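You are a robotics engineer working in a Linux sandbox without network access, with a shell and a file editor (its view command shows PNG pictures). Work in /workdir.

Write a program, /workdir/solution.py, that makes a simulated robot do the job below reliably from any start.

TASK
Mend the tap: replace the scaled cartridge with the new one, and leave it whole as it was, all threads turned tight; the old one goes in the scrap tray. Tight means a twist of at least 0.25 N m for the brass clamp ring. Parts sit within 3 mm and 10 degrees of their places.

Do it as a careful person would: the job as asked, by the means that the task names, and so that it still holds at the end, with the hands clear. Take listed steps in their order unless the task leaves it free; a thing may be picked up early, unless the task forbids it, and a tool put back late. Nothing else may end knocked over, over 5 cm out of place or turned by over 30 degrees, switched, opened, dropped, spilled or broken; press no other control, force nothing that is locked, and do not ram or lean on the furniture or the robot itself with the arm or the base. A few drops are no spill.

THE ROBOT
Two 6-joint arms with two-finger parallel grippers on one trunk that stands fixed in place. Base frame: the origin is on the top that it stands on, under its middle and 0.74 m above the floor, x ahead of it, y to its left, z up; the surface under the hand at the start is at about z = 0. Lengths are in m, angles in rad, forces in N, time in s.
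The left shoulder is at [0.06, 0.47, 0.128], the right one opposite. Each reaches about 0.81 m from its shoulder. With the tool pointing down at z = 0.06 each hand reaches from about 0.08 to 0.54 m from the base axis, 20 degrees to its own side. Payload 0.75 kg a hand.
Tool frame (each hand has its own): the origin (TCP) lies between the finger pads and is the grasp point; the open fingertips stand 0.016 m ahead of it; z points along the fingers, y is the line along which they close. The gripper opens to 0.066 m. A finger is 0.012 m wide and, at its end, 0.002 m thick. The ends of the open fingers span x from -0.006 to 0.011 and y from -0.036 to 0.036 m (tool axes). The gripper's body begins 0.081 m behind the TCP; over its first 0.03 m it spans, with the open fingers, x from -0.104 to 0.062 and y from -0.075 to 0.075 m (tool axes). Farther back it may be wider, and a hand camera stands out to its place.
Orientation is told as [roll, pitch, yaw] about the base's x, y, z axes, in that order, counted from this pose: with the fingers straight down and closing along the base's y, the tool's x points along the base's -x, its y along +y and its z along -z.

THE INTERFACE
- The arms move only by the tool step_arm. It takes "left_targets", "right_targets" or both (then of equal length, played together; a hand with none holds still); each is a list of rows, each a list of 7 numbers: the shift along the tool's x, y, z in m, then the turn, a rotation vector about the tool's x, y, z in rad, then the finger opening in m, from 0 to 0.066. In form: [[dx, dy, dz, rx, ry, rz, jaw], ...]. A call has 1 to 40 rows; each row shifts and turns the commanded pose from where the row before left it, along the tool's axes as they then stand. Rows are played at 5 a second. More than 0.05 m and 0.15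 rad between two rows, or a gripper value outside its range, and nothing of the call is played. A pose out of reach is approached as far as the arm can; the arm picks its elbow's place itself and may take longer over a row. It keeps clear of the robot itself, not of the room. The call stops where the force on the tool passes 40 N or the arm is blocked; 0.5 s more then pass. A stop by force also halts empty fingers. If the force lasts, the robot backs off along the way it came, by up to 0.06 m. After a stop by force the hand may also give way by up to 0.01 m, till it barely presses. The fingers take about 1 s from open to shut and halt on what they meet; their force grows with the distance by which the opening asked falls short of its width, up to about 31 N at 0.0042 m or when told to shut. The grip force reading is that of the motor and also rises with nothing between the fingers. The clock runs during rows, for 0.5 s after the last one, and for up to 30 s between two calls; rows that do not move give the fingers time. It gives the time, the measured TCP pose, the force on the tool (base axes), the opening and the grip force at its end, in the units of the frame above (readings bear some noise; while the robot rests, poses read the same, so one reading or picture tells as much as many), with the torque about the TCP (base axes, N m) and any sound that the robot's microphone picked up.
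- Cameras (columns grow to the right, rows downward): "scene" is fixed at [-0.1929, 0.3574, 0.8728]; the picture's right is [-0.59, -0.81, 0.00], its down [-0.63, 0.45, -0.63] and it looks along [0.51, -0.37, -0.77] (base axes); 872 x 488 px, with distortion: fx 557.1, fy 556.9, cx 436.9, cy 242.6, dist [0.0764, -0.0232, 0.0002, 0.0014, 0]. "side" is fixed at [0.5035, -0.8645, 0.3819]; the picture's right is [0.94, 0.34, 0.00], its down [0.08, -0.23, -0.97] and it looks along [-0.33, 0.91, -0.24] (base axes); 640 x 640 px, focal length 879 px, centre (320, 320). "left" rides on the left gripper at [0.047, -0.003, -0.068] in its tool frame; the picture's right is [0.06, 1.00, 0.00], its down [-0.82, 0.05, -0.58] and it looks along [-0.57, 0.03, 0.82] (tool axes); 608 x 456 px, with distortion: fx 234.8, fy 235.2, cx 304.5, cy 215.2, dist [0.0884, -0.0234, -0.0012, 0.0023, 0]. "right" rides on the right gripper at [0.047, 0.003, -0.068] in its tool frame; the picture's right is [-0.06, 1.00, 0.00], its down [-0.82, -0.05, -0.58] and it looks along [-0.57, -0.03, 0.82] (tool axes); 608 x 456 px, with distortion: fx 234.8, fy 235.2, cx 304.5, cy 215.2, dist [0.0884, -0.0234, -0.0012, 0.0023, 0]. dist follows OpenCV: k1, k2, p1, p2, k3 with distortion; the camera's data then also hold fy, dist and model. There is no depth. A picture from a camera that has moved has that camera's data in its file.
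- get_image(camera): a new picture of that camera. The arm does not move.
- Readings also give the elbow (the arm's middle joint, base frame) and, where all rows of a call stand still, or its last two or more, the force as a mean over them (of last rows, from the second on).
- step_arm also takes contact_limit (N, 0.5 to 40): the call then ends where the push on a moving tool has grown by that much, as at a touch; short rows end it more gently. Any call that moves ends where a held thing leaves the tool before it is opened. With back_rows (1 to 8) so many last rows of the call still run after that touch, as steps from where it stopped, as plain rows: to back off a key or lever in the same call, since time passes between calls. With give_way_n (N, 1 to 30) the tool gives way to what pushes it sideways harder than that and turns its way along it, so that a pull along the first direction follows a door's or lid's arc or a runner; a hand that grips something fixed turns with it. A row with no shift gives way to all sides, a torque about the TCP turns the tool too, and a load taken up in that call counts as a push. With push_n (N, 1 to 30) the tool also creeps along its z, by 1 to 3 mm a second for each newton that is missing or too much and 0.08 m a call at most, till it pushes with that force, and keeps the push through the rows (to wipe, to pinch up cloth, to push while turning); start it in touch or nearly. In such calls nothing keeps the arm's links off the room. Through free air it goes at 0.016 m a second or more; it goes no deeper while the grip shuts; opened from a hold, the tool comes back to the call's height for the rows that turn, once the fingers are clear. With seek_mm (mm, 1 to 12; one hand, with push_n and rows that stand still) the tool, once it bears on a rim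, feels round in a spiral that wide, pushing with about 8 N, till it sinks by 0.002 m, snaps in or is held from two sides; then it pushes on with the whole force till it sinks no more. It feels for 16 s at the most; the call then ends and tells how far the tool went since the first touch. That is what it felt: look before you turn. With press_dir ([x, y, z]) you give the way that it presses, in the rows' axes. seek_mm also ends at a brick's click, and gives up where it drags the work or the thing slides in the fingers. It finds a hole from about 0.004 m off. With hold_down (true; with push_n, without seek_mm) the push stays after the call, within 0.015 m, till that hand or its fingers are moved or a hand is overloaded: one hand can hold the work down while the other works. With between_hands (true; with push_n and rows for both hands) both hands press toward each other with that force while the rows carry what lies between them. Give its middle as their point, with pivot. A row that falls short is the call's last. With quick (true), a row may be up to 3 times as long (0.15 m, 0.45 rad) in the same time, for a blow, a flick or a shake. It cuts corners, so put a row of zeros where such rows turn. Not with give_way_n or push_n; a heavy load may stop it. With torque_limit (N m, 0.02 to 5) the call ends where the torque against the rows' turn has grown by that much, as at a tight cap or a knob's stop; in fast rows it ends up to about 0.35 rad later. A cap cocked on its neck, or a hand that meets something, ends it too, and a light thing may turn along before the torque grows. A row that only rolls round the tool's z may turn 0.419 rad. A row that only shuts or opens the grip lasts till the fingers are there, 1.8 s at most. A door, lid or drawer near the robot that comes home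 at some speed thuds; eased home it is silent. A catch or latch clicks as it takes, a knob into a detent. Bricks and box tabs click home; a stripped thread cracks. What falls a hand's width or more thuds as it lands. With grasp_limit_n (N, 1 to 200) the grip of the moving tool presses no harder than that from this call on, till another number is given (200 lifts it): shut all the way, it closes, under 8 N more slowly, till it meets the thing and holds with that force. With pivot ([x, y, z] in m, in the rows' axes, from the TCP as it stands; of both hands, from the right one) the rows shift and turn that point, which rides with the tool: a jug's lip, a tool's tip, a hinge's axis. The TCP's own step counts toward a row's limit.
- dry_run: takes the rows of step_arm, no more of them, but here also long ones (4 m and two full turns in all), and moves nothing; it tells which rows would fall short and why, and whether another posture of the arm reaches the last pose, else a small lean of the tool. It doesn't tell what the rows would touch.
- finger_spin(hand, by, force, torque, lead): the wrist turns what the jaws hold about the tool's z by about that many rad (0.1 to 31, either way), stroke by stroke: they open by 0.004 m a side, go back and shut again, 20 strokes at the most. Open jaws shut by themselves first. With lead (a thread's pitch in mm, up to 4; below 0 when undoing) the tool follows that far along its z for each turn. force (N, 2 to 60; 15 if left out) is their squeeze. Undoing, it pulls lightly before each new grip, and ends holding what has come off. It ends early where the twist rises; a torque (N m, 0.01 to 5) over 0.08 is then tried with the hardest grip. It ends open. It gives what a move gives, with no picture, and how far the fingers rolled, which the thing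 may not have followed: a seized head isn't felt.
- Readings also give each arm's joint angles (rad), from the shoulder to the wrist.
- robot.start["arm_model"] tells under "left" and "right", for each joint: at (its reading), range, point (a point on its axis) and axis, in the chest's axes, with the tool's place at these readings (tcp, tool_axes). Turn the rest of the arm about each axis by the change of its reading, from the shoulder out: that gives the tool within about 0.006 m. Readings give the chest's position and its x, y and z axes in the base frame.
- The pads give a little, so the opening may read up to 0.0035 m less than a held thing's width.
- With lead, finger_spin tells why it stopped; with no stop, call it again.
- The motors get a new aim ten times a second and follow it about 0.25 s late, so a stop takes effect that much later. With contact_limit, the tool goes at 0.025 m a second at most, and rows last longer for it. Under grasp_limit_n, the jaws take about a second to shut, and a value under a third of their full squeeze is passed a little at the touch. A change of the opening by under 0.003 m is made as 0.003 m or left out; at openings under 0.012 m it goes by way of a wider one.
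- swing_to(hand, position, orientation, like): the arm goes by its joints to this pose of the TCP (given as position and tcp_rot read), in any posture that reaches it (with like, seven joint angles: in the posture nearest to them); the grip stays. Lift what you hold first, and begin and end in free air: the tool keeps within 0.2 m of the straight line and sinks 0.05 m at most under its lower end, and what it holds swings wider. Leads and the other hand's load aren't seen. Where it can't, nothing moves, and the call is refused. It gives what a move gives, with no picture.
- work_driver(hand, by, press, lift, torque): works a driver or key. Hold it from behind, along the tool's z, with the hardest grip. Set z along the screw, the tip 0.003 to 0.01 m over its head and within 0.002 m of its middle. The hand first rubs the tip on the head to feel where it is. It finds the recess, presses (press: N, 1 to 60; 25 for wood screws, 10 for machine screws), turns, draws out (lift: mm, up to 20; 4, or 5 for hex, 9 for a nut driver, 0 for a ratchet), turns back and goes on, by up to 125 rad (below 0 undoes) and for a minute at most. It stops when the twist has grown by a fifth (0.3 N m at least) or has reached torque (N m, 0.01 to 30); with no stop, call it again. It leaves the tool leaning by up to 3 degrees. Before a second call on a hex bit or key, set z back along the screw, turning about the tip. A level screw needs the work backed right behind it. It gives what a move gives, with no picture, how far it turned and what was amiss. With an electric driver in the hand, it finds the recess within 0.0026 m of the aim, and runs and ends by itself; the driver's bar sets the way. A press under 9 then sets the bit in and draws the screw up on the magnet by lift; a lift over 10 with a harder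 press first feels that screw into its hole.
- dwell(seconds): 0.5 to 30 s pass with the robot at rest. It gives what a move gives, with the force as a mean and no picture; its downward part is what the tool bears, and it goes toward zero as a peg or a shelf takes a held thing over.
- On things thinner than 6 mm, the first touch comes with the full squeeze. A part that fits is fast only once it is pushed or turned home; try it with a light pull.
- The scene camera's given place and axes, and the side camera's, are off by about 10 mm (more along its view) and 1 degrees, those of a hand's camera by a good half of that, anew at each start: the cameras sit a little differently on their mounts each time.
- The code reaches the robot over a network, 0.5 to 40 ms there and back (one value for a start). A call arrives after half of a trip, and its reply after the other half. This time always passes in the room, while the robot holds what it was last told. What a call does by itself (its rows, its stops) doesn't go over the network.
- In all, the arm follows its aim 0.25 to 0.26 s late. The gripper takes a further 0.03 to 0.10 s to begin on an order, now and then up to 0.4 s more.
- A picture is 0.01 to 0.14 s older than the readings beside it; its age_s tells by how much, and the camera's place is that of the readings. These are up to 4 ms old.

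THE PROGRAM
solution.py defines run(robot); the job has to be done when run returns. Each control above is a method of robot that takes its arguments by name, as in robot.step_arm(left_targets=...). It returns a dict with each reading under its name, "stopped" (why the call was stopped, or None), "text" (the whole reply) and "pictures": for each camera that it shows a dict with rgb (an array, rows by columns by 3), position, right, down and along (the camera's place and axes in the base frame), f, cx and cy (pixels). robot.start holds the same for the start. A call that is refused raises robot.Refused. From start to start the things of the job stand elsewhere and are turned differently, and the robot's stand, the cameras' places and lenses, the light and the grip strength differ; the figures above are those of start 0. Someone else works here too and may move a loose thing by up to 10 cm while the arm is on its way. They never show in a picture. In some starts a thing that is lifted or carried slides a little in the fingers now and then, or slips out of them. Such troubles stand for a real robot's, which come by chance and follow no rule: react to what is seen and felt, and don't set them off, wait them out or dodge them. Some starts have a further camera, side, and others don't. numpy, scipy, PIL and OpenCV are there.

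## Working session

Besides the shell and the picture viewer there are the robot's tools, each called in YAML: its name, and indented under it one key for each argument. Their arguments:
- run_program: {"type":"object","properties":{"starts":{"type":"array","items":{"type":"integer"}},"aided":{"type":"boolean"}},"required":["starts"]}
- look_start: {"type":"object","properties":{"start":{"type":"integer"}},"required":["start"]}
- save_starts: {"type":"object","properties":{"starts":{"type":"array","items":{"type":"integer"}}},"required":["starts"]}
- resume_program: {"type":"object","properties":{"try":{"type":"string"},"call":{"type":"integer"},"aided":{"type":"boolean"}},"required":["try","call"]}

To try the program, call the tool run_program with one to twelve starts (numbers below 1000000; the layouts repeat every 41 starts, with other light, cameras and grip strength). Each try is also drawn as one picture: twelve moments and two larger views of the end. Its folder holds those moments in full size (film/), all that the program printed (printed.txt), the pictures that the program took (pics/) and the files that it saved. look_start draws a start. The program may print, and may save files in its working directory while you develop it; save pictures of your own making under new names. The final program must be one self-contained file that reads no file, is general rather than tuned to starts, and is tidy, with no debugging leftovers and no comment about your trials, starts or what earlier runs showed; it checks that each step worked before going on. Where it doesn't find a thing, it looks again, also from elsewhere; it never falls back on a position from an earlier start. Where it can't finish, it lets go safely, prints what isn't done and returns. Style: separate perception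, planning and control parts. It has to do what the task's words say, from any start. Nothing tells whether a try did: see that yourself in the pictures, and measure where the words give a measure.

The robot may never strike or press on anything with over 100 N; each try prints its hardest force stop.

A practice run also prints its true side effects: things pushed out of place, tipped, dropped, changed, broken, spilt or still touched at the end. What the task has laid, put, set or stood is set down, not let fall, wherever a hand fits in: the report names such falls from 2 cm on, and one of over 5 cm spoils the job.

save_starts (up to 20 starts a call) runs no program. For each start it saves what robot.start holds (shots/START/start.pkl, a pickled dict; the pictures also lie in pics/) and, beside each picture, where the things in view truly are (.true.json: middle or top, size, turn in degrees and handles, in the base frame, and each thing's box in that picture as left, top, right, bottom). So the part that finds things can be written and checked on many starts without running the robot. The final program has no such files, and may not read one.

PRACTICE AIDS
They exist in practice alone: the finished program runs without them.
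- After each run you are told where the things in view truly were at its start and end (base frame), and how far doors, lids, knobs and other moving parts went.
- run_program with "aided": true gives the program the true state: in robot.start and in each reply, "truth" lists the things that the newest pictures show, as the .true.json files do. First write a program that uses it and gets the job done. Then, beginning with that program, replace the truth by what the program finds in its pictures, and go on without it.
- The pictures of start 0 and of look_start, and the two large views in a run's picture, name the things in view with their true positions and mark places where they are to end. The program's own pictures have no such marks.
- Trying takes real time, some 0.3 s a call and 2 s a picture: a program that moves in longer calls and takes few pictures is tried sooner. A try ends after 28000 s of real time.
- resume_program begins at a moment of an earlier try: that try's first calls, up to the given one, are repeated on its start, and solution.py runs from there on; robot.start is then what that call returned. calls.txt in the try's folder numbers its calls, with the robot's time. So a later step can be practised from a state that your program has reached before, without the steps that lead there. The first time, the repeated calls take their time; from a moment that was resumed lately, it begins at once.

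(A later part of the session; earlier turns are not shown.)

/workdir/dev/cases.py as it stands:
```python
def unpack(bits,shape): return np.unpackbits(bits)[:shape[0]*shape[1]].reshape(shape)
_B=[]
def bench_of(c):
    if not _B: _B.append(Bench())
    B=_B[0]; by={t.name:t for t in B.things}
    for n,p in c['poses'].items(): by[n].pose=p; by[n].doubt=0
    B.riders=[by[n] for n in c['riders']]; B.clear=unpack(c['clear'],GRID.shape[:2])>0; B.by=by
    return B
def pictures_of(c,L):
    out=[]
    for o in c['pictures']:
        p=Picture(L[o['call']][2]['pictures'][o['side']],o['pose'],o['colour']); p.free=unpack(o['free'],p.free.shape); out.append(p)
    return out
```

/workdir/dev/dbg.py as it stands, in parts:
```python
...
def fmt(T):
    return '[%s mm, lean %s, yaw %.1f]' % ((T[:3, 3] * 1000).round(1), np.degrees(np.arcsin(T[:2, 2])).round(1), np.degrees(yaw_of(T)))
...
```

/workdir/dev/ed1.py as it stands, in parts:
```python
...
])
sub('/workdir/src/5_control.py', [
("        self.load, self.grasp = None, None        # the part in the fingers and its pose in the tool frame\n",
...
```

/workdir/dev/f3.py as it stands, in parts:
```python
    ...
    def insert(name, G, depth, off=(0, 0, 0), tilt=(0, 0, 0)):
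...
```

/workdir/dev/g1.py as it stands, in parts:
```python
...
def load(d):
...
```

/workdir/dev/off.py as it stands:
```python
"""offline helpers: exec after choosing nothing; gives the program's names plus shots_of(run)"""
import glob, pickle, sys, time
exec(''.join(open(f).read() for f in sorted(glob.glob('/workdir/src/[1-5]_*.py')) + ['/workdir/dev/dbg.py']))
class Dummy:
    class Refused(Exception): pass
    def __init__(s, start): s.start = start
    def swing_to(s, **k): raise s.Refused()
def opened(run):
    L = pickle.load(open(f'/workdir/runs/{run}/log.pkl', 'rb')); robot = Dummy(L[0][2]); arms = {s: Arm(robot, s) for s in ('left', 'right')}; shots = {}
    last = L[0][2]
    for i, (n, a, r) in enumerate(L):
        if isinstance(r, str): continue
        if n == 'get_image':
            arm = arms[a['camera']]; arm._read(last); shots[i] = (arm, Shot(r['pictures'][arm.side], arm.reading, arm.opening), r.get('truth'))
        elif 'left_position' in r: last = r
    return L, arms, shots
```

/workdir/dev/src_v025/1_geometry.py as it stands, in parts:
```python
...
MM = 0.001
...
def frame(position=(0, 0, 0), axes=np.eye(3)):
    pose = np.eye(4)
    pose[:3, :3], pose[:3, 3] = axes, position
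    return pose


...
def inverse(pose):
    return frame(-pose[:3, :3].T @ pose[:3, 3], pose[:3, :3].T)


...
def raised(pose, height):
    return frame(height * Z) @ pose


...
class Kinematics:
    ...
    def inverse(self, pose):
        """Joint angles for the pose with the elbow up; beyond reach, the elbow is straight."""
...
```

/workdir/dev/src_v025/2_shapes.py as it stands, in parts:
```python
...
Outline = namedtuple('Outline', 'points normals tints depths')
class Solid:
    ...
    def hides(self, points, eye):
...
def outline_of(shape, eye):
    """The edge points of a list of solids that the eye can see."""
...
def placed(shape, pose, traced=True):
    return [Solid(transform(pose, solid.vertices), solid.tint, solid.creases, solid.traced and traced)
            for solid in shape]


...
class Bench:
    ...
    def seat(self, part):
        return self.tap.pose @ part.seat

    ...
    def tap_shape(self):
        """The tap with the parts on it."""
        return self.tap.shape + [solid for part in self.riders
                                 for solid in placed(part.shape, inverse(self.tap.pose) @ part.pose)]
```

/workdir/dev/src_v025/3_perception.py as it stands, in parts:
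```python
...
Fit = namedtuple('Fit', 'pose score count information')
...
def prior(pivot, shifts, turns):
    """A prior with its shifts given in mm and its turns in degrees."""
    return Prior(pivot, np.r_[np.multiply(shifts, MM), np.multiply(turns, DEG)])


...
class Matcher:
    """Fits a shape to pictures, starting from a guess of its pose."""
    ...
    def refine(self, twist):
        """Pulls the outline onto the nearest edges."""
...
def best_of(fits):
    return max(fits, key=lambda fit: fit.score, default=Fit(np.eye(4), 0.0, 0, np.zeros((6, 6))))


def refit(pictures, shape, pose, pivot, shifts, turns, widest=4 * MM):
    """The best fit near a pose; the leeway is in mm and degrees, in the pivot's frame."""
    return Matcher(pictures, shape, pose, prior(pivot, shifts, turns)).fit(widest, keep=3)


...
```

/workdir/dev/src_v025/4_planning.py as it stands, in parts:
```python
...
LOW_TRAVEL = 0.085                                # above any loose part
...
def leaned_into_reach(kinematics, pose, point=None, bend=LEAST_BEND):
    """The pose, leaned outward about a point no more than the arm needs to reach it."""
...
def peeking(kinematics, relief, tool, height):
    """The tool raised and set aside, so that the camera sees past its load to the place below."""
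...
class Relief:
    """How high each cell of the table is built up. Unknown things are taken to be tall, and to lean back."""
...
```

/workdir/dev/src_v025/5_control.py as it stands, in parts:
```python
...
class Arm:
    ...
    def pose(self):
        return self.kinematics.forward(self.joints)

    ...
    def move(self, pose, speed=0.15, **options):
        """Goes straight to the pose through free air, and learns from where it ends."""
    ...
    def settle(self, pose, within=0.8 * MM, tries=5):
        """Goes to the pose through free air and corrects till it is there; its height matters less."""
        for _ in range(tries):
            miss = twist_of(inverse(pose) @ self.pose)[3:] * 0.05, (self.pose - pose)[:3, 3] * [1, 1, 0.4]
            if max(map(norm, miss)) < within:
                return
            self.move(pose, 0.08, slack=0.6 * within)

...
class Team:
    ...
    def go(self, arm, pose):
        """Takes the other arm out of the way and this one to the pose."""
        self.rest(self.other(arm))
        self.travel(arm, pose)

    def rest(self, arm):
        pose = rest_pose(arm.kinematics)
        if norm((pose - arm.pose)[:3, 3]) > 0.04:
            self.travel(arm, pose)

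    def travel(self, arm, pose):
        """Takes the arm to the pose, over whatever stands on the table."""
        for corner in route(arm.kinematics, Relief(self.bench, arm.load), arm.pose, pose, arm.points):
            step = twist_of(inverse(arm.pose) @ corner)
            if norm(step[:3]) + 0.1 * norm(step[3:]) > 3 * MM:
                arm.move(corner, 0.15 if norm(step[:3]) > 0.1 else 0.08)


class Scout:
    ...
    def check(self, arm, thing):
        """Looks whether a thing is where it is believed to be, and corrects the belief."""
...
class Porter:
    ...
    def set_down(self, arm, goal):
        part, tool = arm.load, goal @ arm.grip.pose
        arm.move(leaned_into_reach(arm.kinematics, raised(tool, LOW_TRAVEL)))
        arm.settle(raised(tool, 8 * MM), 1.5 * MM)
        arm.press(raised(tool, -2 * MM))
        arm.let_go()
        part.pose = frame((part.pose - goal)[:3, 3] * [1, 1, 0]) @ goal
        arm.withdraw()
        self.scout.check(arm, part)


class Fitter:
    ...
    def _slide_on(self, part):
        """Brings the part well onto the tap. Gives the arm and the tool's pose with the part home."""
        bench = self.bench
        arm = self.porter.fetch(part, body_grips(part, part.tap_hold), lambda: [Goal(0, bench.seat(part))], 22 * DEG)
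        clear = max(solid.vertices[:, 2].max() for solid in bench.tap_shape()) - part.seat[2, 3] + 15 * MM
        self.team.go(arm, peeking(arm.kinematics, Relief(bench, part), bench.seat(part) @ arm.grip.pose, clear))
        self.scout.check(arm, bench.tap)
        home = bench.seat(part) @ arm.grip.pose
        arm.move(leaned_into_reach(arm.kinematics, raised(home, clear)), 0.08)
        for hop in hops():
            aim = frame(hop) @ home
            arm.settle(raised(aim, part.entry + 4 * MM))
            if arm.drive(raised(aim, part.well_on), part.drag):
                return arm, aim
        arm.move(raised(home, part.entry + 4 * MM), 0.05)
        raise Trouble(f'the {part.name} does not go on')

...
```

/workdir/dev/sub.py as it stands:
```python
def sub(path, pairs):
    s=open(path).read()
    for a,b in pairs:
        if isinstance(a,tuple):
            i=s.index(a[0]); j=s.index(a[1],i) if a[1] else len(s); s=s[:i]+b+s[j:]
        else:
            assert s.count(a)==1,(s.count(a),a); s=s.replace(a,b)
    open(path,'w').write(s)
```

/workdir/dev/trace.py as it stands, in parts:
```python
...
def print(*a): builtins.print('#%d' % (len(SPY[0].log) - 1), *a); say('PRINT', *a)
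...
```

```bash
cd /workdir; grep -H "FALL\|slipped" runs/*/dev.txt | cut -c1-220; ls runs/025_start16 | head -80; cat runs/025_start16/printed.txt
```

```text
runs/019_start0/dev.txt:#99  PRINT Trouble: the lever slipped out of the fingers.
runs/019_start3/dev.txt:#462  PRINT Trouble: the scaled cartridge slipped out of the fingers.
runs/023_start0/dev.txt:#192    FALL clamp ring from [0.245 0.108 0.177] in tap [[-0.9  0.1 64. ] mm, lean [0.9 0.3], yaw 0.1]
runs/023_start0/dev.txt:#192  PRINT Trouble: the clamp ring slipped out of the fingers.
runs/024_start0/dev.txt:#92     FALL lever from [0.196 0.151 0.178] in tap [[-55.9 -33.5  27.9] mm, lean [ 3.8 -3.1], yaw 20.5]
runs/024_start0/dev.txt:#92  PRINT Trouble: the lever slipped out of the fingers.
runs/024_start0/dev.txt:#525   FALL clamp ring from [0.312 0.547 0.104] in tap [[-397.9  191.5   -7.9] mm, lean [ 0.5 -0.4], yaw 73.3]
runs/024_start0/dev.txt:#525  PRINT Trouble: the clamp ring slipped out of the fingers.
runs/024_start16/dev.txt:#507   FALL clamp ring from [0.248 0.103 0.184] in tap [[-32.3 -31.7  71.3] mm, lean [10.9  8.1], yaw -3.6]
runs/024_start16/dev.txt:#507  PRINT Trouble: the clamp ring slipped out of the fingers.
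runs/025_start0/dev.txt:#213   FALL scaled cartridge from [ 0.256 -0.082  0.141] in tap [[188.4 -38.3  40.9] mm, lean [-11.1  -1.4], yaw -11.0]
runs/025_start0/dev.txt:#213  PRINT Trouble: the scaled cartridge slipped out of the fingers.
runs/025_start16/dev.txt:#220    FALL scaled cartridge from [0.27  0.072 0.143] in tap [[-6.5  1.8 41.1] mm, lean [ 3.5 -0.8], yaw 0.4]
runs/025_start16/dev.txt:#220  PRINT Trouble: the scaled cartridge slipped out of the fingers.
077_rummage_board.jpg
077_rummage_new_cartridge.jpg
077_rummage_scrap_tray.jpg
083_refit_tap_tap.jpg
087_refit_tap_tap.jpg
098_refit_held_lever.jpg
105_refit_thing_lever.jpg
109_refit_tap_tap.jpg
112_refit_tap_tap.jpg
134_refit_held_dome.jpg
141_refit_thing_dome.jpg
145_refit_tap_tap.jpg
148_refit_tap_tap.jpg
180_refit_held_clamp_ring.jpg
188_refit_thing_clamp_ring.jpg
199_refit_thing_scrap_tray.jpg
202_refit_tap_tap.jpg
205_refit_tap_tap.jpg
235_locate_scaled_cartridge.jpg
235_refit_on_axis_scaled_cartridge.jpg
244_locate_scaled_cartridge.jpg
244_refit_on_axis_scaled_cartridge.jpg
252_locate_scaled_cartridge.jpg
252_refit_on_axis_scaled_cartridge.jpg
262_locate_scaled_cartridge.jpg
269_locate_scaled_cartridge.jpg
269_refit_on_axis_scaled_cartridge.jpg
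279_locate_scaled_cartridge.jpg
312_locate_scaled_cartridge.jpg
312_refit_on_axis_scaled_cartridge.jpg
322_locate_scaled_cartridge.jpg
322_refit_on_axis_scaled_cartridge.jpg
329_locate_scaled_cartridge.jpg
329_refit_on_axis_scaled_cartridge.jpg
336_locate_scaled_cartridge.jpg
336_refit_on_axis_scaled_cartridge.jpg
346_locate_scaled_cartridge.jpg
346_refit_on_axis_scaled_cartridge.jpg
379_locate_scaled_cartridge.jpg
379_refit_on_axis_scaled_cartridge.jpg
389_locate_scaled_cartridge.jpg
389_refit_on_axis_scaled_cartridge.jpg
389_study_scaled_cartridge.jpg
395_refit_tap_tap.jpg
401_refit_tap_tap.jpg
424_refit_held_scaled_cartridge.jpg
424_refit_thing_scrap_tray.jpg
431_refit_thing_scaled_cartridge.jpg
443_locate_new_cartridge.jpg
443_study_new_cartridge.jpg
446_refit_thing_new_cartridge.jpg
448_refit_thing_new_cartridge.jpg
458_refit_held_new_cartridge.jpg
458_refit_tap_tap.jpg
507_refit_tap_tap.jpg
510_refit_thing_clamp_ring.jpg
514_refit_thing_clamp_ring.jpg
525_refit_held_clamp_ring.jpg
525_refit_tap_tap.jpg
538_refit_tap_tap.jpg
542_refit_tap_tap.jpg
545_refit_tap_tap.jpg
607_refit_thing_dome.jpg
609_refit_thing_dome.jpg
615_refit_held_dome.jpg
615_refit_tap_tap.jpg
622_refit_held_dome.jpg
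629_refit_thing_dome.jpg
633_refit_thing_dome.jpg
635_refit_thing_dome.jpg
645_refit_held_dome.jpg
645_refit_tap_tap.jpg
665_refit_tap_tap.jpg
669_refit_thing_lever.jpg
675_refit_thing_lever.jpg
686_refit_held_lever.jpg
686_refit_tap_tap.jpg
700_refit_tap_tap.jpg
calls.txt
cases.pkl
#220 Trouble: the scaled cartridge slipped out of the fingers.
#312 Trouble: the scaled cartridge is not to be found.
#618 Trouble: the left arm was stopped on its way.
#703 The tap is mended.
```

```bash
cd /workdir; cut -c1-200 runs/025_start0/dev.txt | head -150
```

```text
#54  calibrated left [ 0.   0.  -0.  -0.6  0.9  1.7] 8 views | true@54 [0.226, 0.099, 0.055] d=[-1  3  0] yaw -75.0 tilt 0
#73  calibrated right [-0.   0.2  0.4 -1.2 -1.  -1.3] 7 views | true@73 [0.226, 0.099, 0.055] d=[ 6 -2  0] yaw -75.0 tilt 0
#73   rummage scrap tray 0.52  lean 0.1 yaw -80.6 | true@73 [0.244, -0.141, 0.018] d=[-1  0 -1] yaw -81.0 tilt 0 1.6s
#73   rummage board 0.54  lean 0.1 yaw -150.9 | true@73 [0.257, 0.362, 0.004] d=[-3  1  0] yaw -61.0 tilt 0 1.6s
#73   rummage new cartridge 0.53  lean 1.9 yaw -153.8 | true@73 [0.302, 0.354, 0.042] d=[-3  1  1] yaw -153.0 tilt 0 3.7s
#73  take_off lever t=153
#73   park lever t=153
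#73     plan lever L 0.44 w 42 lean 0 roll -85; standing lean 0 0.0s
#73     plan lever R 4.04 w 42 lean 19 roll -149; standing lean 19 0.0s
#79     refit_tap tap 0.61 moved [0.2 1.  0.4] yaw -0.4 tilt 0.0 lean 0.0 yaw -74.6 | true@79 [0.226, 0.099, 0.055] d=[-2  3  0] yaw -75.0 tilt 0 0.2s
#81     refit_tap tap 0.56 moved [ 0.2 -0.1  0.3] yaw -0.1 tilt 0.1 lean 0.0 yaw -74.7 | true@81 [0.226, 0.099, 0.055] d=[-2  3  1] yaw -75.0 tilt 0 0.3s
#83     pinch lever 0.0395 force 31.1
#84     press F=0 in tap [[-0.5  0.4  0.1] mm, lean [0.1 0. ], yaw 0.3] w 0.0395 Fz -20.7
#85     HEARD pop
#85     press F=4 in tap [[-0.2  0.3  5.1] mm, lean [0.2 0.1], yaw 0.1] w 0.0395 Fz -10.1
#86     press F=4 in tap [[-0.   0.6  8.4] mm, lean [0.3 0.1], yaw -0.0] w 0.0395 Fz -9.9
#87     press F=4 in tap [[ 0.7  0.5 12.5] mm, lean [0.2 0.1], yaw -0.0] w 0.0395 Fz -9.0
#88     press F=4 in tap [[ 1.1  0.8 15.7] mm, lean [0.1 0. ], yaw -0.0] w 0.0395 Fz -8.7
#89     press F=4 in tap [[ 1.5  0.8 20. ] mm, lean [ 0. -0.], yaw -0.0] w 0.0395 Fz -8.1
#89    put_aside left t=188
#93      refit_held lever 0.62 moved [ 0.  -0.2 -0.2] yaw 0.1 tilt 1.4 lean 11.5 yaw -29.6 | true@93 [0.136, 0.18, 0.099] d=[-2  3  0] yaw -30.0 tilt 10 0.1s
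#93     set_down left . t=194
#96       press F=0 in tap [[-169.5  -34.4 -134.8] mm, lean [ 7.2 -7.7], yaw 44.8] w 0.0394 Fz 11.4
#100       refit_thing lever 0.58 moved [-0.5 -0.8 -0.7] yaw -1.4 tilt 1.1 lean 11.6 yaw -31.4 | true@100 [0.146, 0.223, 0.009] d=[-3  3 -2] yaw -31.0 tilt 10 0.1s
#100  take_off dome t=202
#100   park dome t=202
#100     plan dome L 1.61 w 58 lean 0 roll 3; standing lean 0 0.2s
#100     plan dome R 3.49 w 58 lean 19 roll 14; standing lean 19 0.1s
#104     refit_tap tap 0.67 moved [-0.   0.6 -0.6] yaw 0.5 tilt 0.0 lean 0.1 yaw -74.2 | true@104 [0.226, 0.1, 0.055] d=[-2  2  0] yaw -74.0 tilt 0 0.2s
#108     refit_tap tap 0.60 moved [ 0.3 -0.3 -0.1] yaw 0.2 tilt 0.1 lean 0.0 yaw -74.0 | true@108 [0.226, 0.1, 0.055] d=[-2  2  0] yaw -74.0 tilt 0 0.3s
#110     pinch dome 0.0545 force 30.8
#111     HEARD pop
#111     press F=0 in tap [[-0.6  0.1  3.2] mm, lean [0.1 0.2], yaw 0.0] w 0.0545 Fz -4.9
#112     press F=0 in tap [[-1.7 -0.3  3.9] mm, lean [0.5 0.2], yaw 0.0] w 0.0545 Fz -8.7
#113     press F=4 in tap [[-0.   1.4  7.4] mm, lean [ 0.2 -0.2], yaw -0.0] w 0.0545 Fz -9.0
#114     press F=4 in tap [[ 0.2  1.3 10.7] mm, lean [-0.1 -0.1], yaw -0.1] w 0.0545 Fz -8.5
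#115     press F=4 in tap [[ 0.9  1.  13.8] mm, lean [-0.1 -0.1], yaw -0.1] w 0.0545 Fz -8.2
#116     press F=4 in tap [[-0.1  0.6 17.2] mm, lean [ 0.  -0.1], yaw -0.1] w 0.0545 Fz -8.1
#117     press F=4 in tap [[ 0.6  0.9 20.4] mm, lean [-0.1 -0.1], yaw -0.1] w 0.0545 Fz -7.4
#118     press F=4 in tap [[ 0.4  0.8 23.7] mm, lean [-0.1 -0.1], yaw -0.1] w 0.0545 Fz -8.3
#119     press F=4 in tap [[ 0.5  0.7 27.2] mm, lean [-0.1 -0.1], yaw -0.1] w 0.0545 Fz -8.1
#120     press F=4 in tap [[ 0.5  0.7 30.4] mm, lean [ 0.  -0.1], yaw -0.1] w 0.0545 Fz -8.2
#121     press F=4 in tap [[ 0.8  0.9 31.6] mm, lean [-0.1 -0.1], yaw -0.1] w 0.0545 Fz -8.3
#121    put_aside left t=224
#125      refit_held dome 0.59 moved [ 0.1  0.  -0.3] yaw -0.2 tilt 0.2 lean 0.5 yaw -60.3 | true@125 [0.354, 0.227, 0.111] d=[-3  1  0] yaw -60.0 tilt 0 0.2s
#125     set_down left . t=230
#129       press F=0 in tap [[-125.7  115.   -98. ] mm, lean [ 0. -0.], yaw 14.0] w 0.0545 Fz 13.9
#133       refit_thing dome 0.54 moved [ 0.   0.  -0.2] yaw 0.2 tilt 0.1 lean 0.1 yaw -59.8 | true@133 [0.322, 0.258, 0.019] d=[-3  2  0] yaw -60.0 tilt 0 0.1s
#133  take_off clamp ring t=238
#133   _unscrew t=238
#137     refit_tap tap 0.69 moved [-0.3  0.2 -0.1] yaw -0.1 tilt 0.4 lean 0.4 yaw -74.1 | true@137 [0.226, 0.1, 0.055] d=[-2  2  0] yaw -74.0 tilt 0 0.1s
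#143     refit_tap tap 0.60 moved [-0.   0.1  0.4] yaw -0.0 tilt 0.2 lean 0.6 yaw -74.1 | true@143 [0.226, 0.1, 0.055] d=[-2  2  0] yaw -74.0 tilt 0 0.1s
#145     pinch clamp ring 0.0502 force 30.8
#146     roll 324.0 at 160.7 M -0.07 z 122.7 w 0.0502
#149     roll -322.8 at -161.9 M 0.02 z 124.0 w 0.066
#151     pinch clamp ring 0.0494 force 30.9
#152     roll 324.0 at 161.5 M -0.04 z 124.9 w 0.0492
#155     roll -323.2 at -161.1 M 0.05 z 125.5 w 0.066
#157     pinch clamp ring 0.0485 force 30.4
#158     roll 324.0 at 161.8 M -0.12 z 127.0 w 0.0485
#161     roll -323.9 at -161.2 M -0.02 z 127.4 w 0.0655
#163     pinch clamp ring 0.0492 force 30.9
#164     roll 324.0 at 161.9 M 0.01 z 128.9 w 0.0492
#166     pinch clamp ring 0.0492 force 30.6
#167     press F=0 in tap [[ 0.6 -0.7  9.5] mm, lean [ 0.1 -0. ], yaw -0.1] w 0.0492 Fz -7.5
#168     press F=0 in tap [[ 0.4 -0.4 12.6] mm, lean [0.3 0.1], yaw 0.0] w 0.0492 Fz -8.6
#169     press F=0 in tap [[ 0.7 -0.3 15.6] mm, lean [0.4 0. ], yaw 0.0] w 0.0492 Fz -8.4
#170     press F=0 in tap [[ 0.7 -0.3 15.8] mm, lean [0.3 0.1], yaw 0.0] w 0.0492 Fz -0.3
#171     press F=4 in tap [[ 0.6 -0.2 17. ] mm, lean [ 0.2 -0.1], yaw 0.0] w 0.0492 Fz -7.1
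#171   put_aside left t=301
#175     refit_held clamp ring 0.66 moved [-0.3 -0.2  0.9] yaw -0.1 tilt 1.1 lean 1.5 yaw 89.4 | true@175 [0.077, 0.211, 0.104] d=[-2  3  0] yaw -59.0 tilt 1 0.2s
#175    set_down left . t=312
#178      press F=0 in tap [[-190.7 -114.5 -103.3] mm, lean [-0.7 -0.5], yaw 164.5] w 0.0492 Fz 18.5
#182      refit_thing clamp ring 0.60 moved [0.1 0.2 0.6] yaw 0.5 tilt 0.4 lean 0.4 yaw 90.5 | true@182 [0.083, 0.257, 0.012] d=[-2  3  1] yaw -58.0 tilt 0 0.1s
#182  scrap scaled cartridge t=320
#182   _study scrap tray t=320
#191     refit_thing scrap tray 0.81 moved [-0.8  0.9 -0.7] yaw 0.3 tilt 0.3 lean 0.3 yaw -80.3 | true@191 [0.244, -0.141, 0.018] d=[-1  1 -2] yaw -81.0 tilt 0 0.2s
#191    plan scaled cartridge L 1.03 w 35 lean 19 roll 5; standing lean 19 0.2s
#191    plan scaled cartridge R 1.06 w 35 lean 20 roll -4; standing lean 19 0.1s
#197    refit_tap tap 0.45 moved [ 1.  -1.  -1.6] yaw 0.1 tilt 0.4 lean 0.4 yaw -74.1 | true@197 [0.226, 0.1, 0.055] d=[-1  1 -1] yaw -74.0 tilt 0 0.1s
#199    refit_tap tap 0.40 moved [-0.6  0.6  0.5] yaw -0.3 tilt 0.1 lean 0.5 yaw -74.4 | true@199 [0.226, 0.1, 0.055] d=[-2  1 -1] yaw -74.0 tilt 0 0.1s
#201    pinch scaled cartridge 0.0334 force 31.4
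#202    press F=0 in tap [[-0.6  0.3  0.7] mm, lean [0.3 0.1], yaw 0.0] w 0.0334 Fz -11.5
#203    press F=4 in tap [[1.9 0.8 6.1] mm, lean [-0.1 -0.1], yaw -0.5] w 0.0348 Fz -7.1
#204    press F=4 in tap [[2.3 0.9 7.7] mm, lean [-0.  -0.5], yaw -0.1] w 0.0334 Fz -17.2
#205    press F=4 in tap [[2.2 0.9 8.3] mm, lean [ 0.1 -0.5], yaw 0.0] w 0.0334 Fz -16.9
#206    press F=8 in tap [[2.2 0.9 8.6] mm, lean [ 0.  -0.1], yaw -0.1] w 0.0334 Fz -13.5
#207    press F=12 in tap [[ 2.8  1.  10.1] mm, lean [-0.1 -0.2], yaw 0.0] w 0.0334 Fz -17.8
#208    press F=12 in tap [[ 2.8  1.2 11.6] mm, lean [-0.  -0.3], yaw -0.0] w 0.0334 Fz -19.1
#209    press F=12 in tap [[ 2.9  1.2 12. ] mm, lean [-0.1 -0.3], yaw 0.1] w 0.0334 Fz -16.1
#210    press F=16 in tap [[ 5.   1.8 21.6] mm, lean [-1.2 -0.5], yaw -0.1] w 0.0334 Fz -14.0
#211    press F=16 in tap [[13.8  3.9 44.5] mm, lean [-4.  -1.1], yaw -0.1] w 0.0334 Fz -8.8
#212   STOP step_arm stopped in row 7 (left hand): the held thing left the tool; the commanded pose is now the  []
#212   HEARD thud
#213   FALL scaled cartridge from [ 0.256 -0.082  0.141] in tap [[188.4 -38.3  40.9] mm, lean [-11.1  -1.4], yaw -11.0]
#213  PRINT Trouble: the scaled cartridge slipped out of the fingers.
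#216  scrap scaled cartridge t=377
#216   _search scaled cartridge 0.14 t=377
#227     rummage scaled cartridge 0.51 moved [-36.1  57.2  -1.1] yaw -74.9 tilt 0.3 lean 0.3 yaw -74.9 | true@227 [0.223, -0.027, 0.034] d=[-2  1 -1] yaw -76.0 tilt 0 2.1s
#227     locate scaled cartridge 0.51 moved [-36.1  57.2  -1.1] yaw -74.9 tilt 0.3 lean 0.3 yaw -74.9 | true@227 [0.223, -0.027, 0.034] d=[-2  1 -1] yaw -76.0 tilt 0 2.1s
#227   _study scaled cartridge t=403
#238     rummage scaled cartridge 0.45 moved [-0.4  1.2  0.3] yaw -169.9 tilt 0.2 lean 0.5 yaw 115.2 | true@238 [0.223, -0.027, 0.034] d=[-4  5 -1] yaw -76.0 tilt 0 3.1s
#238     locate scaled cartridge 0.45 moved [-0.4  1.2  0.3] yaw -169.9 tilt 0.2 lean 0.5 yaw 115.2 | true@238 [0.223, -0.027, 0.034] d=[-4  5 -1] yaw -76.0 tilt 0 3.1s
#238     study scaled cartridge 0.45 moved [-0.5  1.2  0.3] yaw -167.6 tilt 0.3 lean 0.0 yaw 117.5 | true@238 [0.223, -0.027, 0.034] d=[-4  5 -1] yaw -76.0 tilt 0 0.2s
#238    plan scaled cartridge L 1.05 w 35 lean 19 roll -8; standing lean 19 0.2s
#238    plan scaled cartridge R 0.07 w 35 lean 0 roll -2; standing lean 0 0.0s
#242    refit_thing scaled cartridge 0.47 moved [-0.2 -0.   0.3] yaw -0.2 tilt 0.3 lean 0.3 yaw 117.3 | true@242 [0.223, -0.027, 0.034] d=[-4  4 -1] yaw -76.0 tilt 0 0.0s
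#244    refit_thing scaled cartridge 0.46 moved [-0.2  0.5 -0.3] yaw 0.3 tilt 0.5 lean 0.8 yaw 117.7 | true@244 [0.223, -0.027, 0.034] d=[-4  5 -1] yaw -76.0 tilt 0 0.1s
#246    pinch scaled cartridge 0.0334 force 30.6
#249    refit_held scaled cartridge 0.39 moved [ 0.2  1.3 -4.2] yaw -5.9 tilt 2.7 lean 2.4 yaw 113.6 | true@249 [0.256, -0.101, 0.128] d=[-2  6 -3] yaw -73.0 tilt 1 0.1s
#249    refit_thing scrap tray 0.81 moved [0.2 0.1 0.2] yaw -0.0 tilt 0.0 lean 0.3 yaw -80.4 | true@249 [0.244, -0.141, 0.018] d=[-1  1 -1] yaw -81.0 tilt 0 0.0s
#249   set_down right . t=443
#253     press F=0 in tap [[237.8 -66.9 -78.2] mm, lean [-0.1 -0.4], yaw -165.7] w 0.0332 Fz 5.3
#257     refit_thing scaled cartridge 0.49 moved [ 1.4 -1.2 -0.1] yaw 0.1 tilt 0.4 lean 0.4 yaw 120.1 | true@257 [0.246, -0.143, 0.038] d=[-2  3  0] yaw -67.0 tilt 0 0.0s
#257  fit new cartridge t=452
#257   _slide_on new cartridge t=452
#257    _study new cartridge t=452
#267      rummage new cartridge 0.65 moved [-0.6 -0.1 -2.8] yaw 0.3 tilt 2.1 lean 0.2 yaw -153.5 | true@267 [0.302, 0.354, 0.042] d=[-4  1 -1] yaw -153.0 tilt 0 2.9s
#267      locate new cartridge 0.65 moved [-0.6 -0.1 -2.8] yaw 0.3 tilt 2.1 lean 0.2 yaw -153.5 | true@267 [0.302, 0.354, 0.042] d=[-4  1 -1] yaw -153.0 tilt 0 2.9s
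#267      study new cartridge 0.65 moved [-0.6 -0.2 -2.9] yaw 0.3 tilt 1.9 lean 0.0 yaw -153.6 | true@267 [0.302, 0.354, 0.042] d=[-4  1 -1] yaw -153.0 tilt 0 0.4s
#267     plan new cartridge L 0.21 w 35 lean 0 roll -82; standing lean 0 0.0s
#267     plan new cartridge R none 0.0s
#270     refit_thing new cartridge 0.60 moved [0.1 0.  0.5] yaw 0.7 tilt 0.4 lean 0.4 yaw -152.9 | true@270 [0.302, 0.354, 0.042] d=[-4  1 -1] yaw -153.0 tilt 0 0.0s
#272     refit_thing new cartridge 0.43 moved [-0.2 -0.1  0.4] yaw -0.2 tilt 0.3 lean 0.3 yaw -153.0 | true@272 [0.302, 0.354, 0.042] d=[-4  1 -1] yaw -153.0 tilt 0 0.1s
#274     pinch new cartridge 0.0336 force 30.6
#278     refit_held new cartridge 0.49 moved [ 1.3 -0.4 -1.7] yaw 0.4 tilt 2.0 lean 2.8 yaw -74.0 | true@278 [0.285, 0.081, 0.156] d=[ 0  1 -3] yaw -74.0 tilt 1 0.1s
#278     refit_tap tap 0.54 moved [-0.2 -0.1  0.9] yaw 0.4 tilt 0.2 lean 0.5 yaw -74.0 | true@278 [0.226, 0.1, 0.055] d=[-2  1  0] yaw -74.0 tilt 0 0.0s
#281     press F=-0 in tap [[-0.5 -0.3 27. ] mm, lean [-0.2 -0.2], yaw -0.1] w 0.0336 Fz 4.5
#282     press F=-0 in tap [[ 0.3 -0.1 25.4] mm, lean [-0.4 -0.2], yaw -0.0] w 0.0336 Fz 5.4
#283     press F=-0 in tap [[ 0.9  0.  24. ] mm, lean [-0.4 -0.1], yaw -0.0] w 0.0336 Fz 5.9
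#284     press F=-0 in tap [[ 0.5  0.7 22.5] mm, lean [-0.4 -0.1], yaw -0.0] w 0.0336 Fz 5.4
#285     press F=-0 in tap [[ 0.5  0.9 22.2] mm, lean [-0.4 -0.1], yaw 0.1] w 0.0336 Fz 8.1
#286     press F=-4 in tap [[-0.4  0.7 16.7] mm, lean [ 0.2 -0.1], yaw 0.1] w 0.0336 Fz 3.0
#287    press F=-0 in tap [[-0.   0.8 15. ] mm, lean [-0.  -0.1], yaw 0.1] w 0.0336 Fz 7.0
#288    press F=-0 in tap [[-0.   0.9 12.6] mm, lean [ 0.1 -0.1], yaw 0.1] w 0.0336 Fz 2.7
#289    press F=-0 in tap [[-0.1  0.9 12. ] mm, lean [ 0.1 -0.1], yaw 0.1] w 0.0336 Fz 6.6
#290    press F=-4 in tap [[-0.3  0.9  7.1] mm, lean [0.2 0. ], yaw 0.2] w 0.0336 Fz 7.0
#291    press F=-4 in tap [[-0.3  0.9  2.9] mm, lean [0.2 0.1], yaw 0.3] w 0.0336 Fz 5.8
#292    press F=-4 in tap [[-0.5  0.8 -1.4] mm, lean [0.1 0.1], yaw 0.3] w 0.0336 Fz 5.7
#293    press F=-4 in tap [[ 0.5  1.9 -2.3] mm, lean [-0.2  0. ], yaw 0.3] w 0.0336 Fz 15.9
#294   _leave_on_tap left t=513
#299     refit_tap tap 0.61 moved [-0.1  0.6  0.3] yaw 0.1 tilt 0.2 lean 0.3 yaw -73.9 | true@299 [0.226, 0.1, 0.055] d=[-2  2  0] yaw -74.0 tilt 0 0.1s
#299  fit_ring t=517
#299   _slide_on clamp ring t=517
#299     plan clamp ring L 0.87 w 50 lean 0 roll -79; standing lean 0 0.1s
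#299     plan clamp ring R none 0.0s
#302     refit_thing clamp ring 0.57 moved [ 0.6 -0.8 -0.3] yaw 0.1 tilt 0.2 lean 0.2 yaw 90.5 | true@302 [0.083, 0.257, 0.012] d=[-2  2  0] yaw -58.0 tilt 0 0.0s
#305     refit_thing clamp ring 0.60 moved [0.2 0.7 0.4] yaw -0.0 tilt 0.6 lean 0.8 yaw 90.5 | true@305 [0.083, 0.257, 0.012] d=[-1  3  1] yaw -58.0 tilt 0 0.1s
#310     pinch clamp ring 0.0486 force 30.5
#314     refit_held clamp ring 0.61 moved [-0.  -0.1 -0. ] yaw -0.0 tilt 0.1 lean 0.7 yaw -74.0 | true@314 [0.284, 0.129, 0.178] d=[-3  1  0] yaw 138.0 tilt 1 0.1s
```

```bash
cd /workdir; cat > /tmp/e.py <<'EOF'
import sys; sys.path.insert(0,'/workdir/dev')
from sub import sub
sub('/workdir/src/5_control.py', [
('''    def rest(self, arm):
''','''    def hover(self, arm, pose, height):
        """Brings the tool to rest straight above the pose."""
        above = leaned_into_reach(arm.kinematics, raised(pose, height))
        self.travel(arm, above)
        arm.settle(above, 2 * MM)

    def rest(self, arm):
'''),
('''        arm.move(leaned_into_reach(arm.kinematics, raised(tool, LOW_TRAVEL)))
        arm.settle(raised(tool, 8 * MM), 1.5 * MM)
''','''        self.team.hover(arm, tool, 50 * MM)
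        arm.settle(raised(tool, 8 * MM), 1.5 * MM)
'''),
('''        clear = max(solid.vertices[:, 2].max() for solid in bench.tap_shape()) - part.seat[2, 3] + 15 * MM
        self.team.go(arm, peeking(arm.kinematics, Relief(bench, part), bench.seat(part) @ arm.grip.pose, clear))
        self.scout.check(arm, bench.tap)
        home = bench.seat(part) @ arm.grip.pose
        arm.move(leaned_into_reach(arm.kinematics, raised(home, clear)), 0.08)
''','''        top = max(solid.vertices[:, 2].max() for solid in bench.tap_shape()) - part.seat[2, 3]
        self.team.go(arm, peeking(arm.kinematics, Relief(bench, part), bench.seat(part) @ arm.grip.pose, top + 25 * MM))
        self.scout.check(arm, bench.tap)
        home = bench.seat(part) @ arm.grip.pose
        self.team.hover(arm, home, top + 10 * MM)
'''),
])
EOF
python /tmp/e.py
cat > dev/k1.py <<'EOF'
exec(open('/workdir/dev/off.py').read()); exec(open('/workdir/dev/cases.py').read())
import os
for f in sorted(glob.glob('/workdir/runs/*/cases.pkl')):
    C=pickle.load(open(f,'rb'))
    from collections import Counter
    print(f.split('/')[-2], dict(Counter(c['kind'] for c in C)))
EOF
python dev/k1.py; grep -h "refit_on_axis" runs/02[45]*/dev.txt | cut -c1-220
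```

```text
023_start0 {'rummage': 3, 'refit_tap': 6, 'refit_held': 2, 'refit_thing': 2}
023_start16 {'rummage': 3, 'refit_tap': 8, 'refit_held': 4, 'refit_thing': 6}
023_start3 {'rummage': 3, 'refit_tap': 8, 'refit_held': 4, 'refit_thing': 6}
024_start0 {'rummage': 9, 'refit_tap': 24, 'refit_on_axis': 2, 'locate': 6, 'study': 2, 'refit_held': 5, 'refit_thing': 9}
024_start16 {'rummage': 7, 'refit_tap': 25, 'refit_held': 6, 'refit_thing': 11, 'locate': 4, 'study': 2}
024_start26 {'rummage': 4, 'refit_tap': 22, 'refit_held': 7, 'refit_thing': 10, 'locate': 1, 'study': 1}
024_start3 {'rummage': 4, 'refit_tap': 47, 'refit_held': 8, 'refit_thing': 13, 'locate': 1, 'study': 1, 'refit_offered': 3}
025_start0 {'rummage': 6, 'refit_tap': 18, 'refit_held': 8, 'refit_thing': 16, 'locate': 3, 'study': 2}
025_start12 {'rummage': 4, 'refit_tap': 18, 'refit_held': 10, 'refit_thing': 17, 'locate': 1, 'study': 1, 'refit_offered': 3}
025_start16 {'rummage': 17, 'refit_tap': 21, 'refit_held': 10, 'refit_thing': 17, 'refit_on_axis': 11, 'locate': 14, 'study': 2}
025_start26 {'rummage': 4, 'refit_tap': 18, 'refit_held': 8, 'refit_thing': 14, 'locate': 1, 'study': 1}
#102     refit_on_axis lever 0.00 moved [-195.8 -151.3   -3.6] yaw 0.0 tilt 10.5 lean 0.0 yaw 0.0 | true@102 [0.13, 0.165, 0.017] d=[-130 -205   -5] yaw 24.0 tilt 157 2.1s
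#121     refit_on_axis lever 0.00 moved [-195.8 -151.3   -3.6] yaw 0.0 tilt 10.5 lean 0.0 yaw 0.0 | true@121 [0.13, 0.165, 0.017] d=[-130 -205   -5] yaw 24.0 tilt 157 2.1s
#235     refit_on_axis scaled cartridge 0.48 moved [-3.6 -6.2 95.7] yaw -113.8 tilt 0.5 lean 0.5 yaw -113.8 | true@235 [0.263, 0.062, 0.13] d=[3 3 0] yaw -116.0 tilt 1 2.1s
#244     refit_on_axis scaled cartridge 0.00 moved [-266.4  -66.2  -95.7] yaw 113.8 tilt 0.5 lean 0.0 yaw 0.0 | true@244 [0.263, 0.062, 0.13] d=[-262  -62  -96] yaw -116.0 tilt 1 1.7s
#252     refit_on_axis scaled cartridge 0.00 moved [-270.   -72.4    0. ] yaw 0.0 tilt 0.0 lean 0.0 yaw 0.0 | true@252 [0.263, 0.062, 0.13] d=[-262  -62  -96] yaw -116.0 tilt 1 1.5s
#269     refit_on_axis scaled cartridge 0.00 moved [-270.   -72.4    0. ] yaw 0.0 tilt 0.0 lean 0.0 yaw 0.0 | true@269 [0.263, 0.062, 0.13] d=[-262  -62  -96] yaw -116.0 tilt 1 1.1s
#312     refit_on_axis scaled cartridge 0.00 moved [-270.   -72.4    0. ] yaw 0.0 tilt 0.0 lean 0.0 yaw 0.0 | true@311 [0.263, 0.062, 0.13] d=[-262  -62  -96] yaw -116.0 tilt 1 2.8s
#322     refit_on_axis scaled cartridge 0.00 moved [-270.   -72.4    0. ] yaw 0.0 tilt 0.0 lean 0.0 yaw 0.0 | true@322 [0.263, 0.062, 0.13] d=[-262  -62  -96] yaw -116.0 tilt 1 1.5s
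#329     refit_on_axis scaled cartridge 0.48 moved [-3.8 -6.1 95.8] yaw -113.9 tilt 0.4 lean 0.4 yaw -113.9 | true@329 [0.263, 0.062, 0.13] d=[3 3 0] yaw -116.0 tilt 1 1.5s
#336     refit_on_axis scaled cartridge 0.00 moved [-266.2  -66.3  -95.8] yaw 113.9 tilt 0.4 lean 0.0 yaw 0.0 | true@336 [0.263, 0.062, 0.13] d=[-262  -62  -96] yaw -116.0 tilt 1 1.6s
#346     refit_on_axis scaled cartridge 0.00 moved [-270.   -72.4    0. ] yaw 0.0 tilt 0.0 lean 0.0 yaw 0.0 | true@346 [0.263, 0.062, 0.13] d=[-262  -62  -96] yaw -116.0 tilt 1 1.0s
#379     refit_on_axis scaled cartridge 0.38 moved [-7.2 -3.2 99. ] yaw -111.2 tilt 2.0 lean 2.0 yaw -111.2 | true@378 [0.263, 0.062, 0.13] d=[0 6 3] yaw -116.0 tilt 1 2.5s
#389     refit_on_axis scaled cartridge 0.42 moved [ 3.7 -3.5 -4.3] yaw -4.1 tilt 1.4 lean 1.8 yaw -115.3 | true@389 [0.263, 0.062, 0.13] d=[ 3  3 -1] yaw -116.0 tilt 1 1.7s
```

```bash
cd /workdir; cat > dev/k2.py <<'EOF'
exec(open('/workdir/dev/off.py').read()); exec(open('/workdir/dev/cases.py').read())
def on_axis(pictures, bench, part):
    guesses = [raised(bench.seat(part), height) for height in np.arange(0, part.entry + 20 * MM, 8 * MM)]
    fit = best_of(refit(pictures, part.shape, guess, guess @ frame(part.middle), (3, 3, 4), (5, 5, 8)) for guess in guesses)
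    tap = bench.tap.pose
    cover = placed(part.shape, inverse(tap) @ fit.pose)
    def covered(shape, eye):
        outline = outline_of(shape, eye)
        hidden = np.any([solid.hides(outline.points, eye) for solid in cover], 0)
        return Outline(*(field[hidden] for field in outline))
    m = Matcher(pictures, bench.tap_shape(), tap, prior(tap, (1.5, 1.5, 1), (0.1, 0.1, 0.5)), covered)
    try: b = m.refine(np.zeros(6))
    except Exception as e: b = Fit(0, -1, 0, 0)
    return fit, b
for run in ['024_start0','025_start16']:
    L=pickle.load(open(f'/workdir/runs/{run}/log.pkl','rb'))
    for c in pickle.load(open(f'/workdir/runs/{run}/cases.pkl','rb')):
        if c['kind']=='refit_on_axis':
            B=bench_of(c); P=pictures_of(c,L); part=B.by[c['thing']]
            fit,b=on_axis(P,B,part)
            print(run,c['call'],part.name,len(P),'own %.2f covered %.2f n %d'%(fit.score,b.score,b.count),fmt(inverse(B.seat(part))@fit.pose))
# pseudo cases from refit_tap: top rider (positive) and next part (negative)
for run in ['025_start0','025_start26']:
    L=pickle.load(open(f'/workdir/runs/{run}/log.pkl','rb'))
    for c in pickle.load(open(f'/workdir/runs/{run}/cases.pkl','rb')):
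        if c['kind']=='refit_tap':
            B=bench_of(c); P=pictures_of(c,L); B.move(B.tap,c['pose']); n=len(B.riders); order=[B.old if c['call']<260 else B.new,B.ring,B.dome,B.lever]; s=''
            if n<4:
                fit,b=on_axis(P,B,order[n]); s+=' NEG %-16s own %.2f covered %.2f n %3d'%(order[n].name,fit.score,b.score,b.count)
            if n>0:
                part=B.riders.pop(); fit,b=on_axis(P,B,part); s+=' POS %-16s own %.2f covered %.2f n %3d'%(part.name,fit.score,b.score,b.count)
            print(run,c['call'],s)
EOF
time python dev/k2.py
```

```text
024_start0 102 lever 3 own 0.25 covered 0.61 n 168 [[-7.8  0.  -4.5] mm, lean [ 7.9 -3.4], yaw 3.9]
024_start0 121 lever 3 own 0.26 covered 0.62 n 162 [[-6.6 -4.8 -7.8] mm, lean [-4.9  6.5], yaw -1.2]
025_start16 235 scaled cartridge 3 own 0.48 covered 0.30 n 86 [[ 1.4  0.1 12.5] mm, lean [ 0.1 -0.6], yaw -7.3]
025_start16 244 scaled cartridge 3 own 0.43 covered 0.23 n 131 [[ 2.2  0.4 11.7] mm, lean [-1.3 -0.4], yaw -9.1]
025_start16 252 scaled cartridge 3 own 0.47 covered 0.35 n 84 [[ 1.9 -0.2 11.5] mm, lean [-0.4 -0.1], yaw -8.8]
025_start16 269 scaled cartridge 3 own 0.52 covered 0.37 n 60 [[ 1.3 -0.8 12.8] mm, lean [0.3 0.2], yaw -7.2]
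025_start16 312 scaled cartridge 12 own 0.32 covered 0.26 n 58 [[ 1.2 -0.3 15.7] mm, lean [-2.4 -2. ], yaw -9.6]
025_start16 322 scaled cartridge 3 own 0.46 covered 0.28 n 86 [[ 1.8 -0.4 12.3] mm, lean [-0.5 -0. ], yaw -8.0]
025_start16 329 scaled cartridge 3 own 0.48 covered 0.29 n 76 [[ 1.3 -0.3 12.6] mm, lean [0.2 0.1], yaw -7.5]
025_start16 336 scaled cartridge 3 own 0.42 covered 0.24 n 140 [[ 1.6 -0.1 11.8] mm, lean [-0.4  0.2], yaw -8.1]
025_start16 346 scaled cartridge 3 own 0.51 covered 0.40 n 61 [[ 1.1 -2.  13.1] mm, lean [0.1 1.5], yaw -5.8]
025_start16 379 scaled cartridge 12 own 0.38 covered 0.30 n 48 [[-0.1 -4.7 15.8] mm, lean [-1.1  0.9], yaw -4.7]
025_start16 389 scaled cartridge 3 own 0.42 covered 0.22 n 136 [[ 2.2  0.4 11.5] mm, lean [-1.3 -0.5], yaw -8.8]
025_start0 79  POS lever            own 0.58 covered 0.14 n  72
025_start0 81  POS lever            own 0.59 covered 0.07 n  93
025_start0 104  NEG lever            own 0.25 covered 0.62 n 114 POS dome             own 0.63 covered 0.32 n 145
025_start0 108  NEG lever            own 0.15 covered 0.40 n  60 POS dome             own 0.56 covered 0.24 n 185
025_start0 137  NEG dome             own 0.31 covered 0.64 n 125 POS clamp ring       own 0.61 covered 0.21 n 139
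025_start0 143  NEG dome             own 0.42 covered 0.12 n   1 POS clamp ring       own 0.58 covered 0.11 n 180
025_start0 197  NEG clamp ring       own 0.28 covered 0.43 n  69 POS scaled cartridge own 0.48 covered 0.25 n  50
025_start0 199  NEG clamp ring       own 0.29 covered 0.29 n 116 POS scaled cartridge own 0.46 covered 0.24 n  70
025_start0 278  NEG new cartridge    own 0.35 covered 0.42 n  24
025_start0 299  NEG clamp ring       own 0.37 covered 0.51 n 141 POS new cartridge    own 0.52 covered 0.32 n  33
025_start0 314  NEG clamp ring       own 0.50 covered 0.35 n  39 POS new cartridge    own 0.81 covered 0.31 n  37
025_start0 326  NEG dome             own 0.57 covered 0.36 n   7 POS clamp ring       own 0.66 covered 0.17 n 136
025_start0 329  NEG dome             own 0.57 covered 0.29 n   4 POS clamp ring       own 0.64 covered 0.15 n 139
025_start0 332  NEG dome             own 0.31 covered 0.67 n 158 POS clamp ring       own 0.58 covered 0.12 n 175
025_start0 391  NEG dome             own 0.44 covered -1.00 n   0 POS clamp ring       own 0.58 covered 0.03 n  86
025_start0 408  NEG lever            own 0.26 covered 0.61 n 117 POS dome             own 0.59 covered 0.33 n 142
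025_start0 421  NEG lever            own 0.36 covered 0.72 n  95 POS dome             own 0.69 covered 0.49 n  71
025_start0 439  POS lever            own 0.59 covered 0.13 n  74
025_start26 78  POS lever            own 0.54 covered 0.13 n  77
025_start26 80  POS lever            own 0.57 covered 0.07 n  98
025_start26 104  NEG lever            own 0.25 covered 0.54 n 118 POS dome             own 0.47 covered 0.25 n 139
025_start26 107  NEG lever            own 0.14 covered 0.39 n 101 POS dome             own 0.44 covered 0.19 n 188
025_start26 135  NEG dome             own 0.43 covered 0.20 n   2 POS clamp ring       own 0.61 covered 0.13 n 141
025_start26 138  NEG dome             own 0.30 covered 0.56 n  92 POS clamp ring       own 0.53 covered 0.08 n 195
025_start26 193  NEG clamp ring       own 0.24 covered 0.44 n 129 POS scaled cartridge own 0.47 covered 0.26 n  41
025_start26 199  NEG clamp ring       own 0.26 covered 0.36 n 189 POS scaled cartridge own 0.38 covered 0.21 n  89
025_start26 256  NEG scaled cartridge own 0.47 covered 0.48 n  42
025_start26 280  NEG clamp ring       own 0.32 covered 0.42 n 127 POS new cartridge    own 0.67 covered 0.31 n  37
025_start26 292  NEG clamp ring       own 0.43 covered 0.37 n  36 POS new cartridge    own 0.81 covered 0.34 n  35
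025_start26 305  NEG dome             own 0.49 covered 0.36 n   5 POS clamp ring       own 0.61 covered 0.11 n 135
025_start26 307  NEG dome             own 0.48 covered 0.49 n   9 POS clamp ring       own 0.57 covered 0.15 n 143
025_start26 309  NEG dome             own 0.33 covered 0.55 n  59 POS clamp ring       own 0.55 covered 0.13 n 181
025_start26 370  NEG dome             own 0.37 covered -1.00 n   0 POS clamp ring       own 0.57 covered 0.05 n  66
025_start26 389  NEG lever            own 0.28 covered 0.60 n 104 POS dome             own 0.49 covered 0.35 n 137
025_start26 403  NEG lever            own 0.37 covered 0.55 n  97 POS dome             own 0.57 covered 0.32 n  58
025_start26 426  POS lever            own 0.54 covered 0.11 n  73
real	1m16.923s
user	2m27.153s
sys	0m1.207s
```

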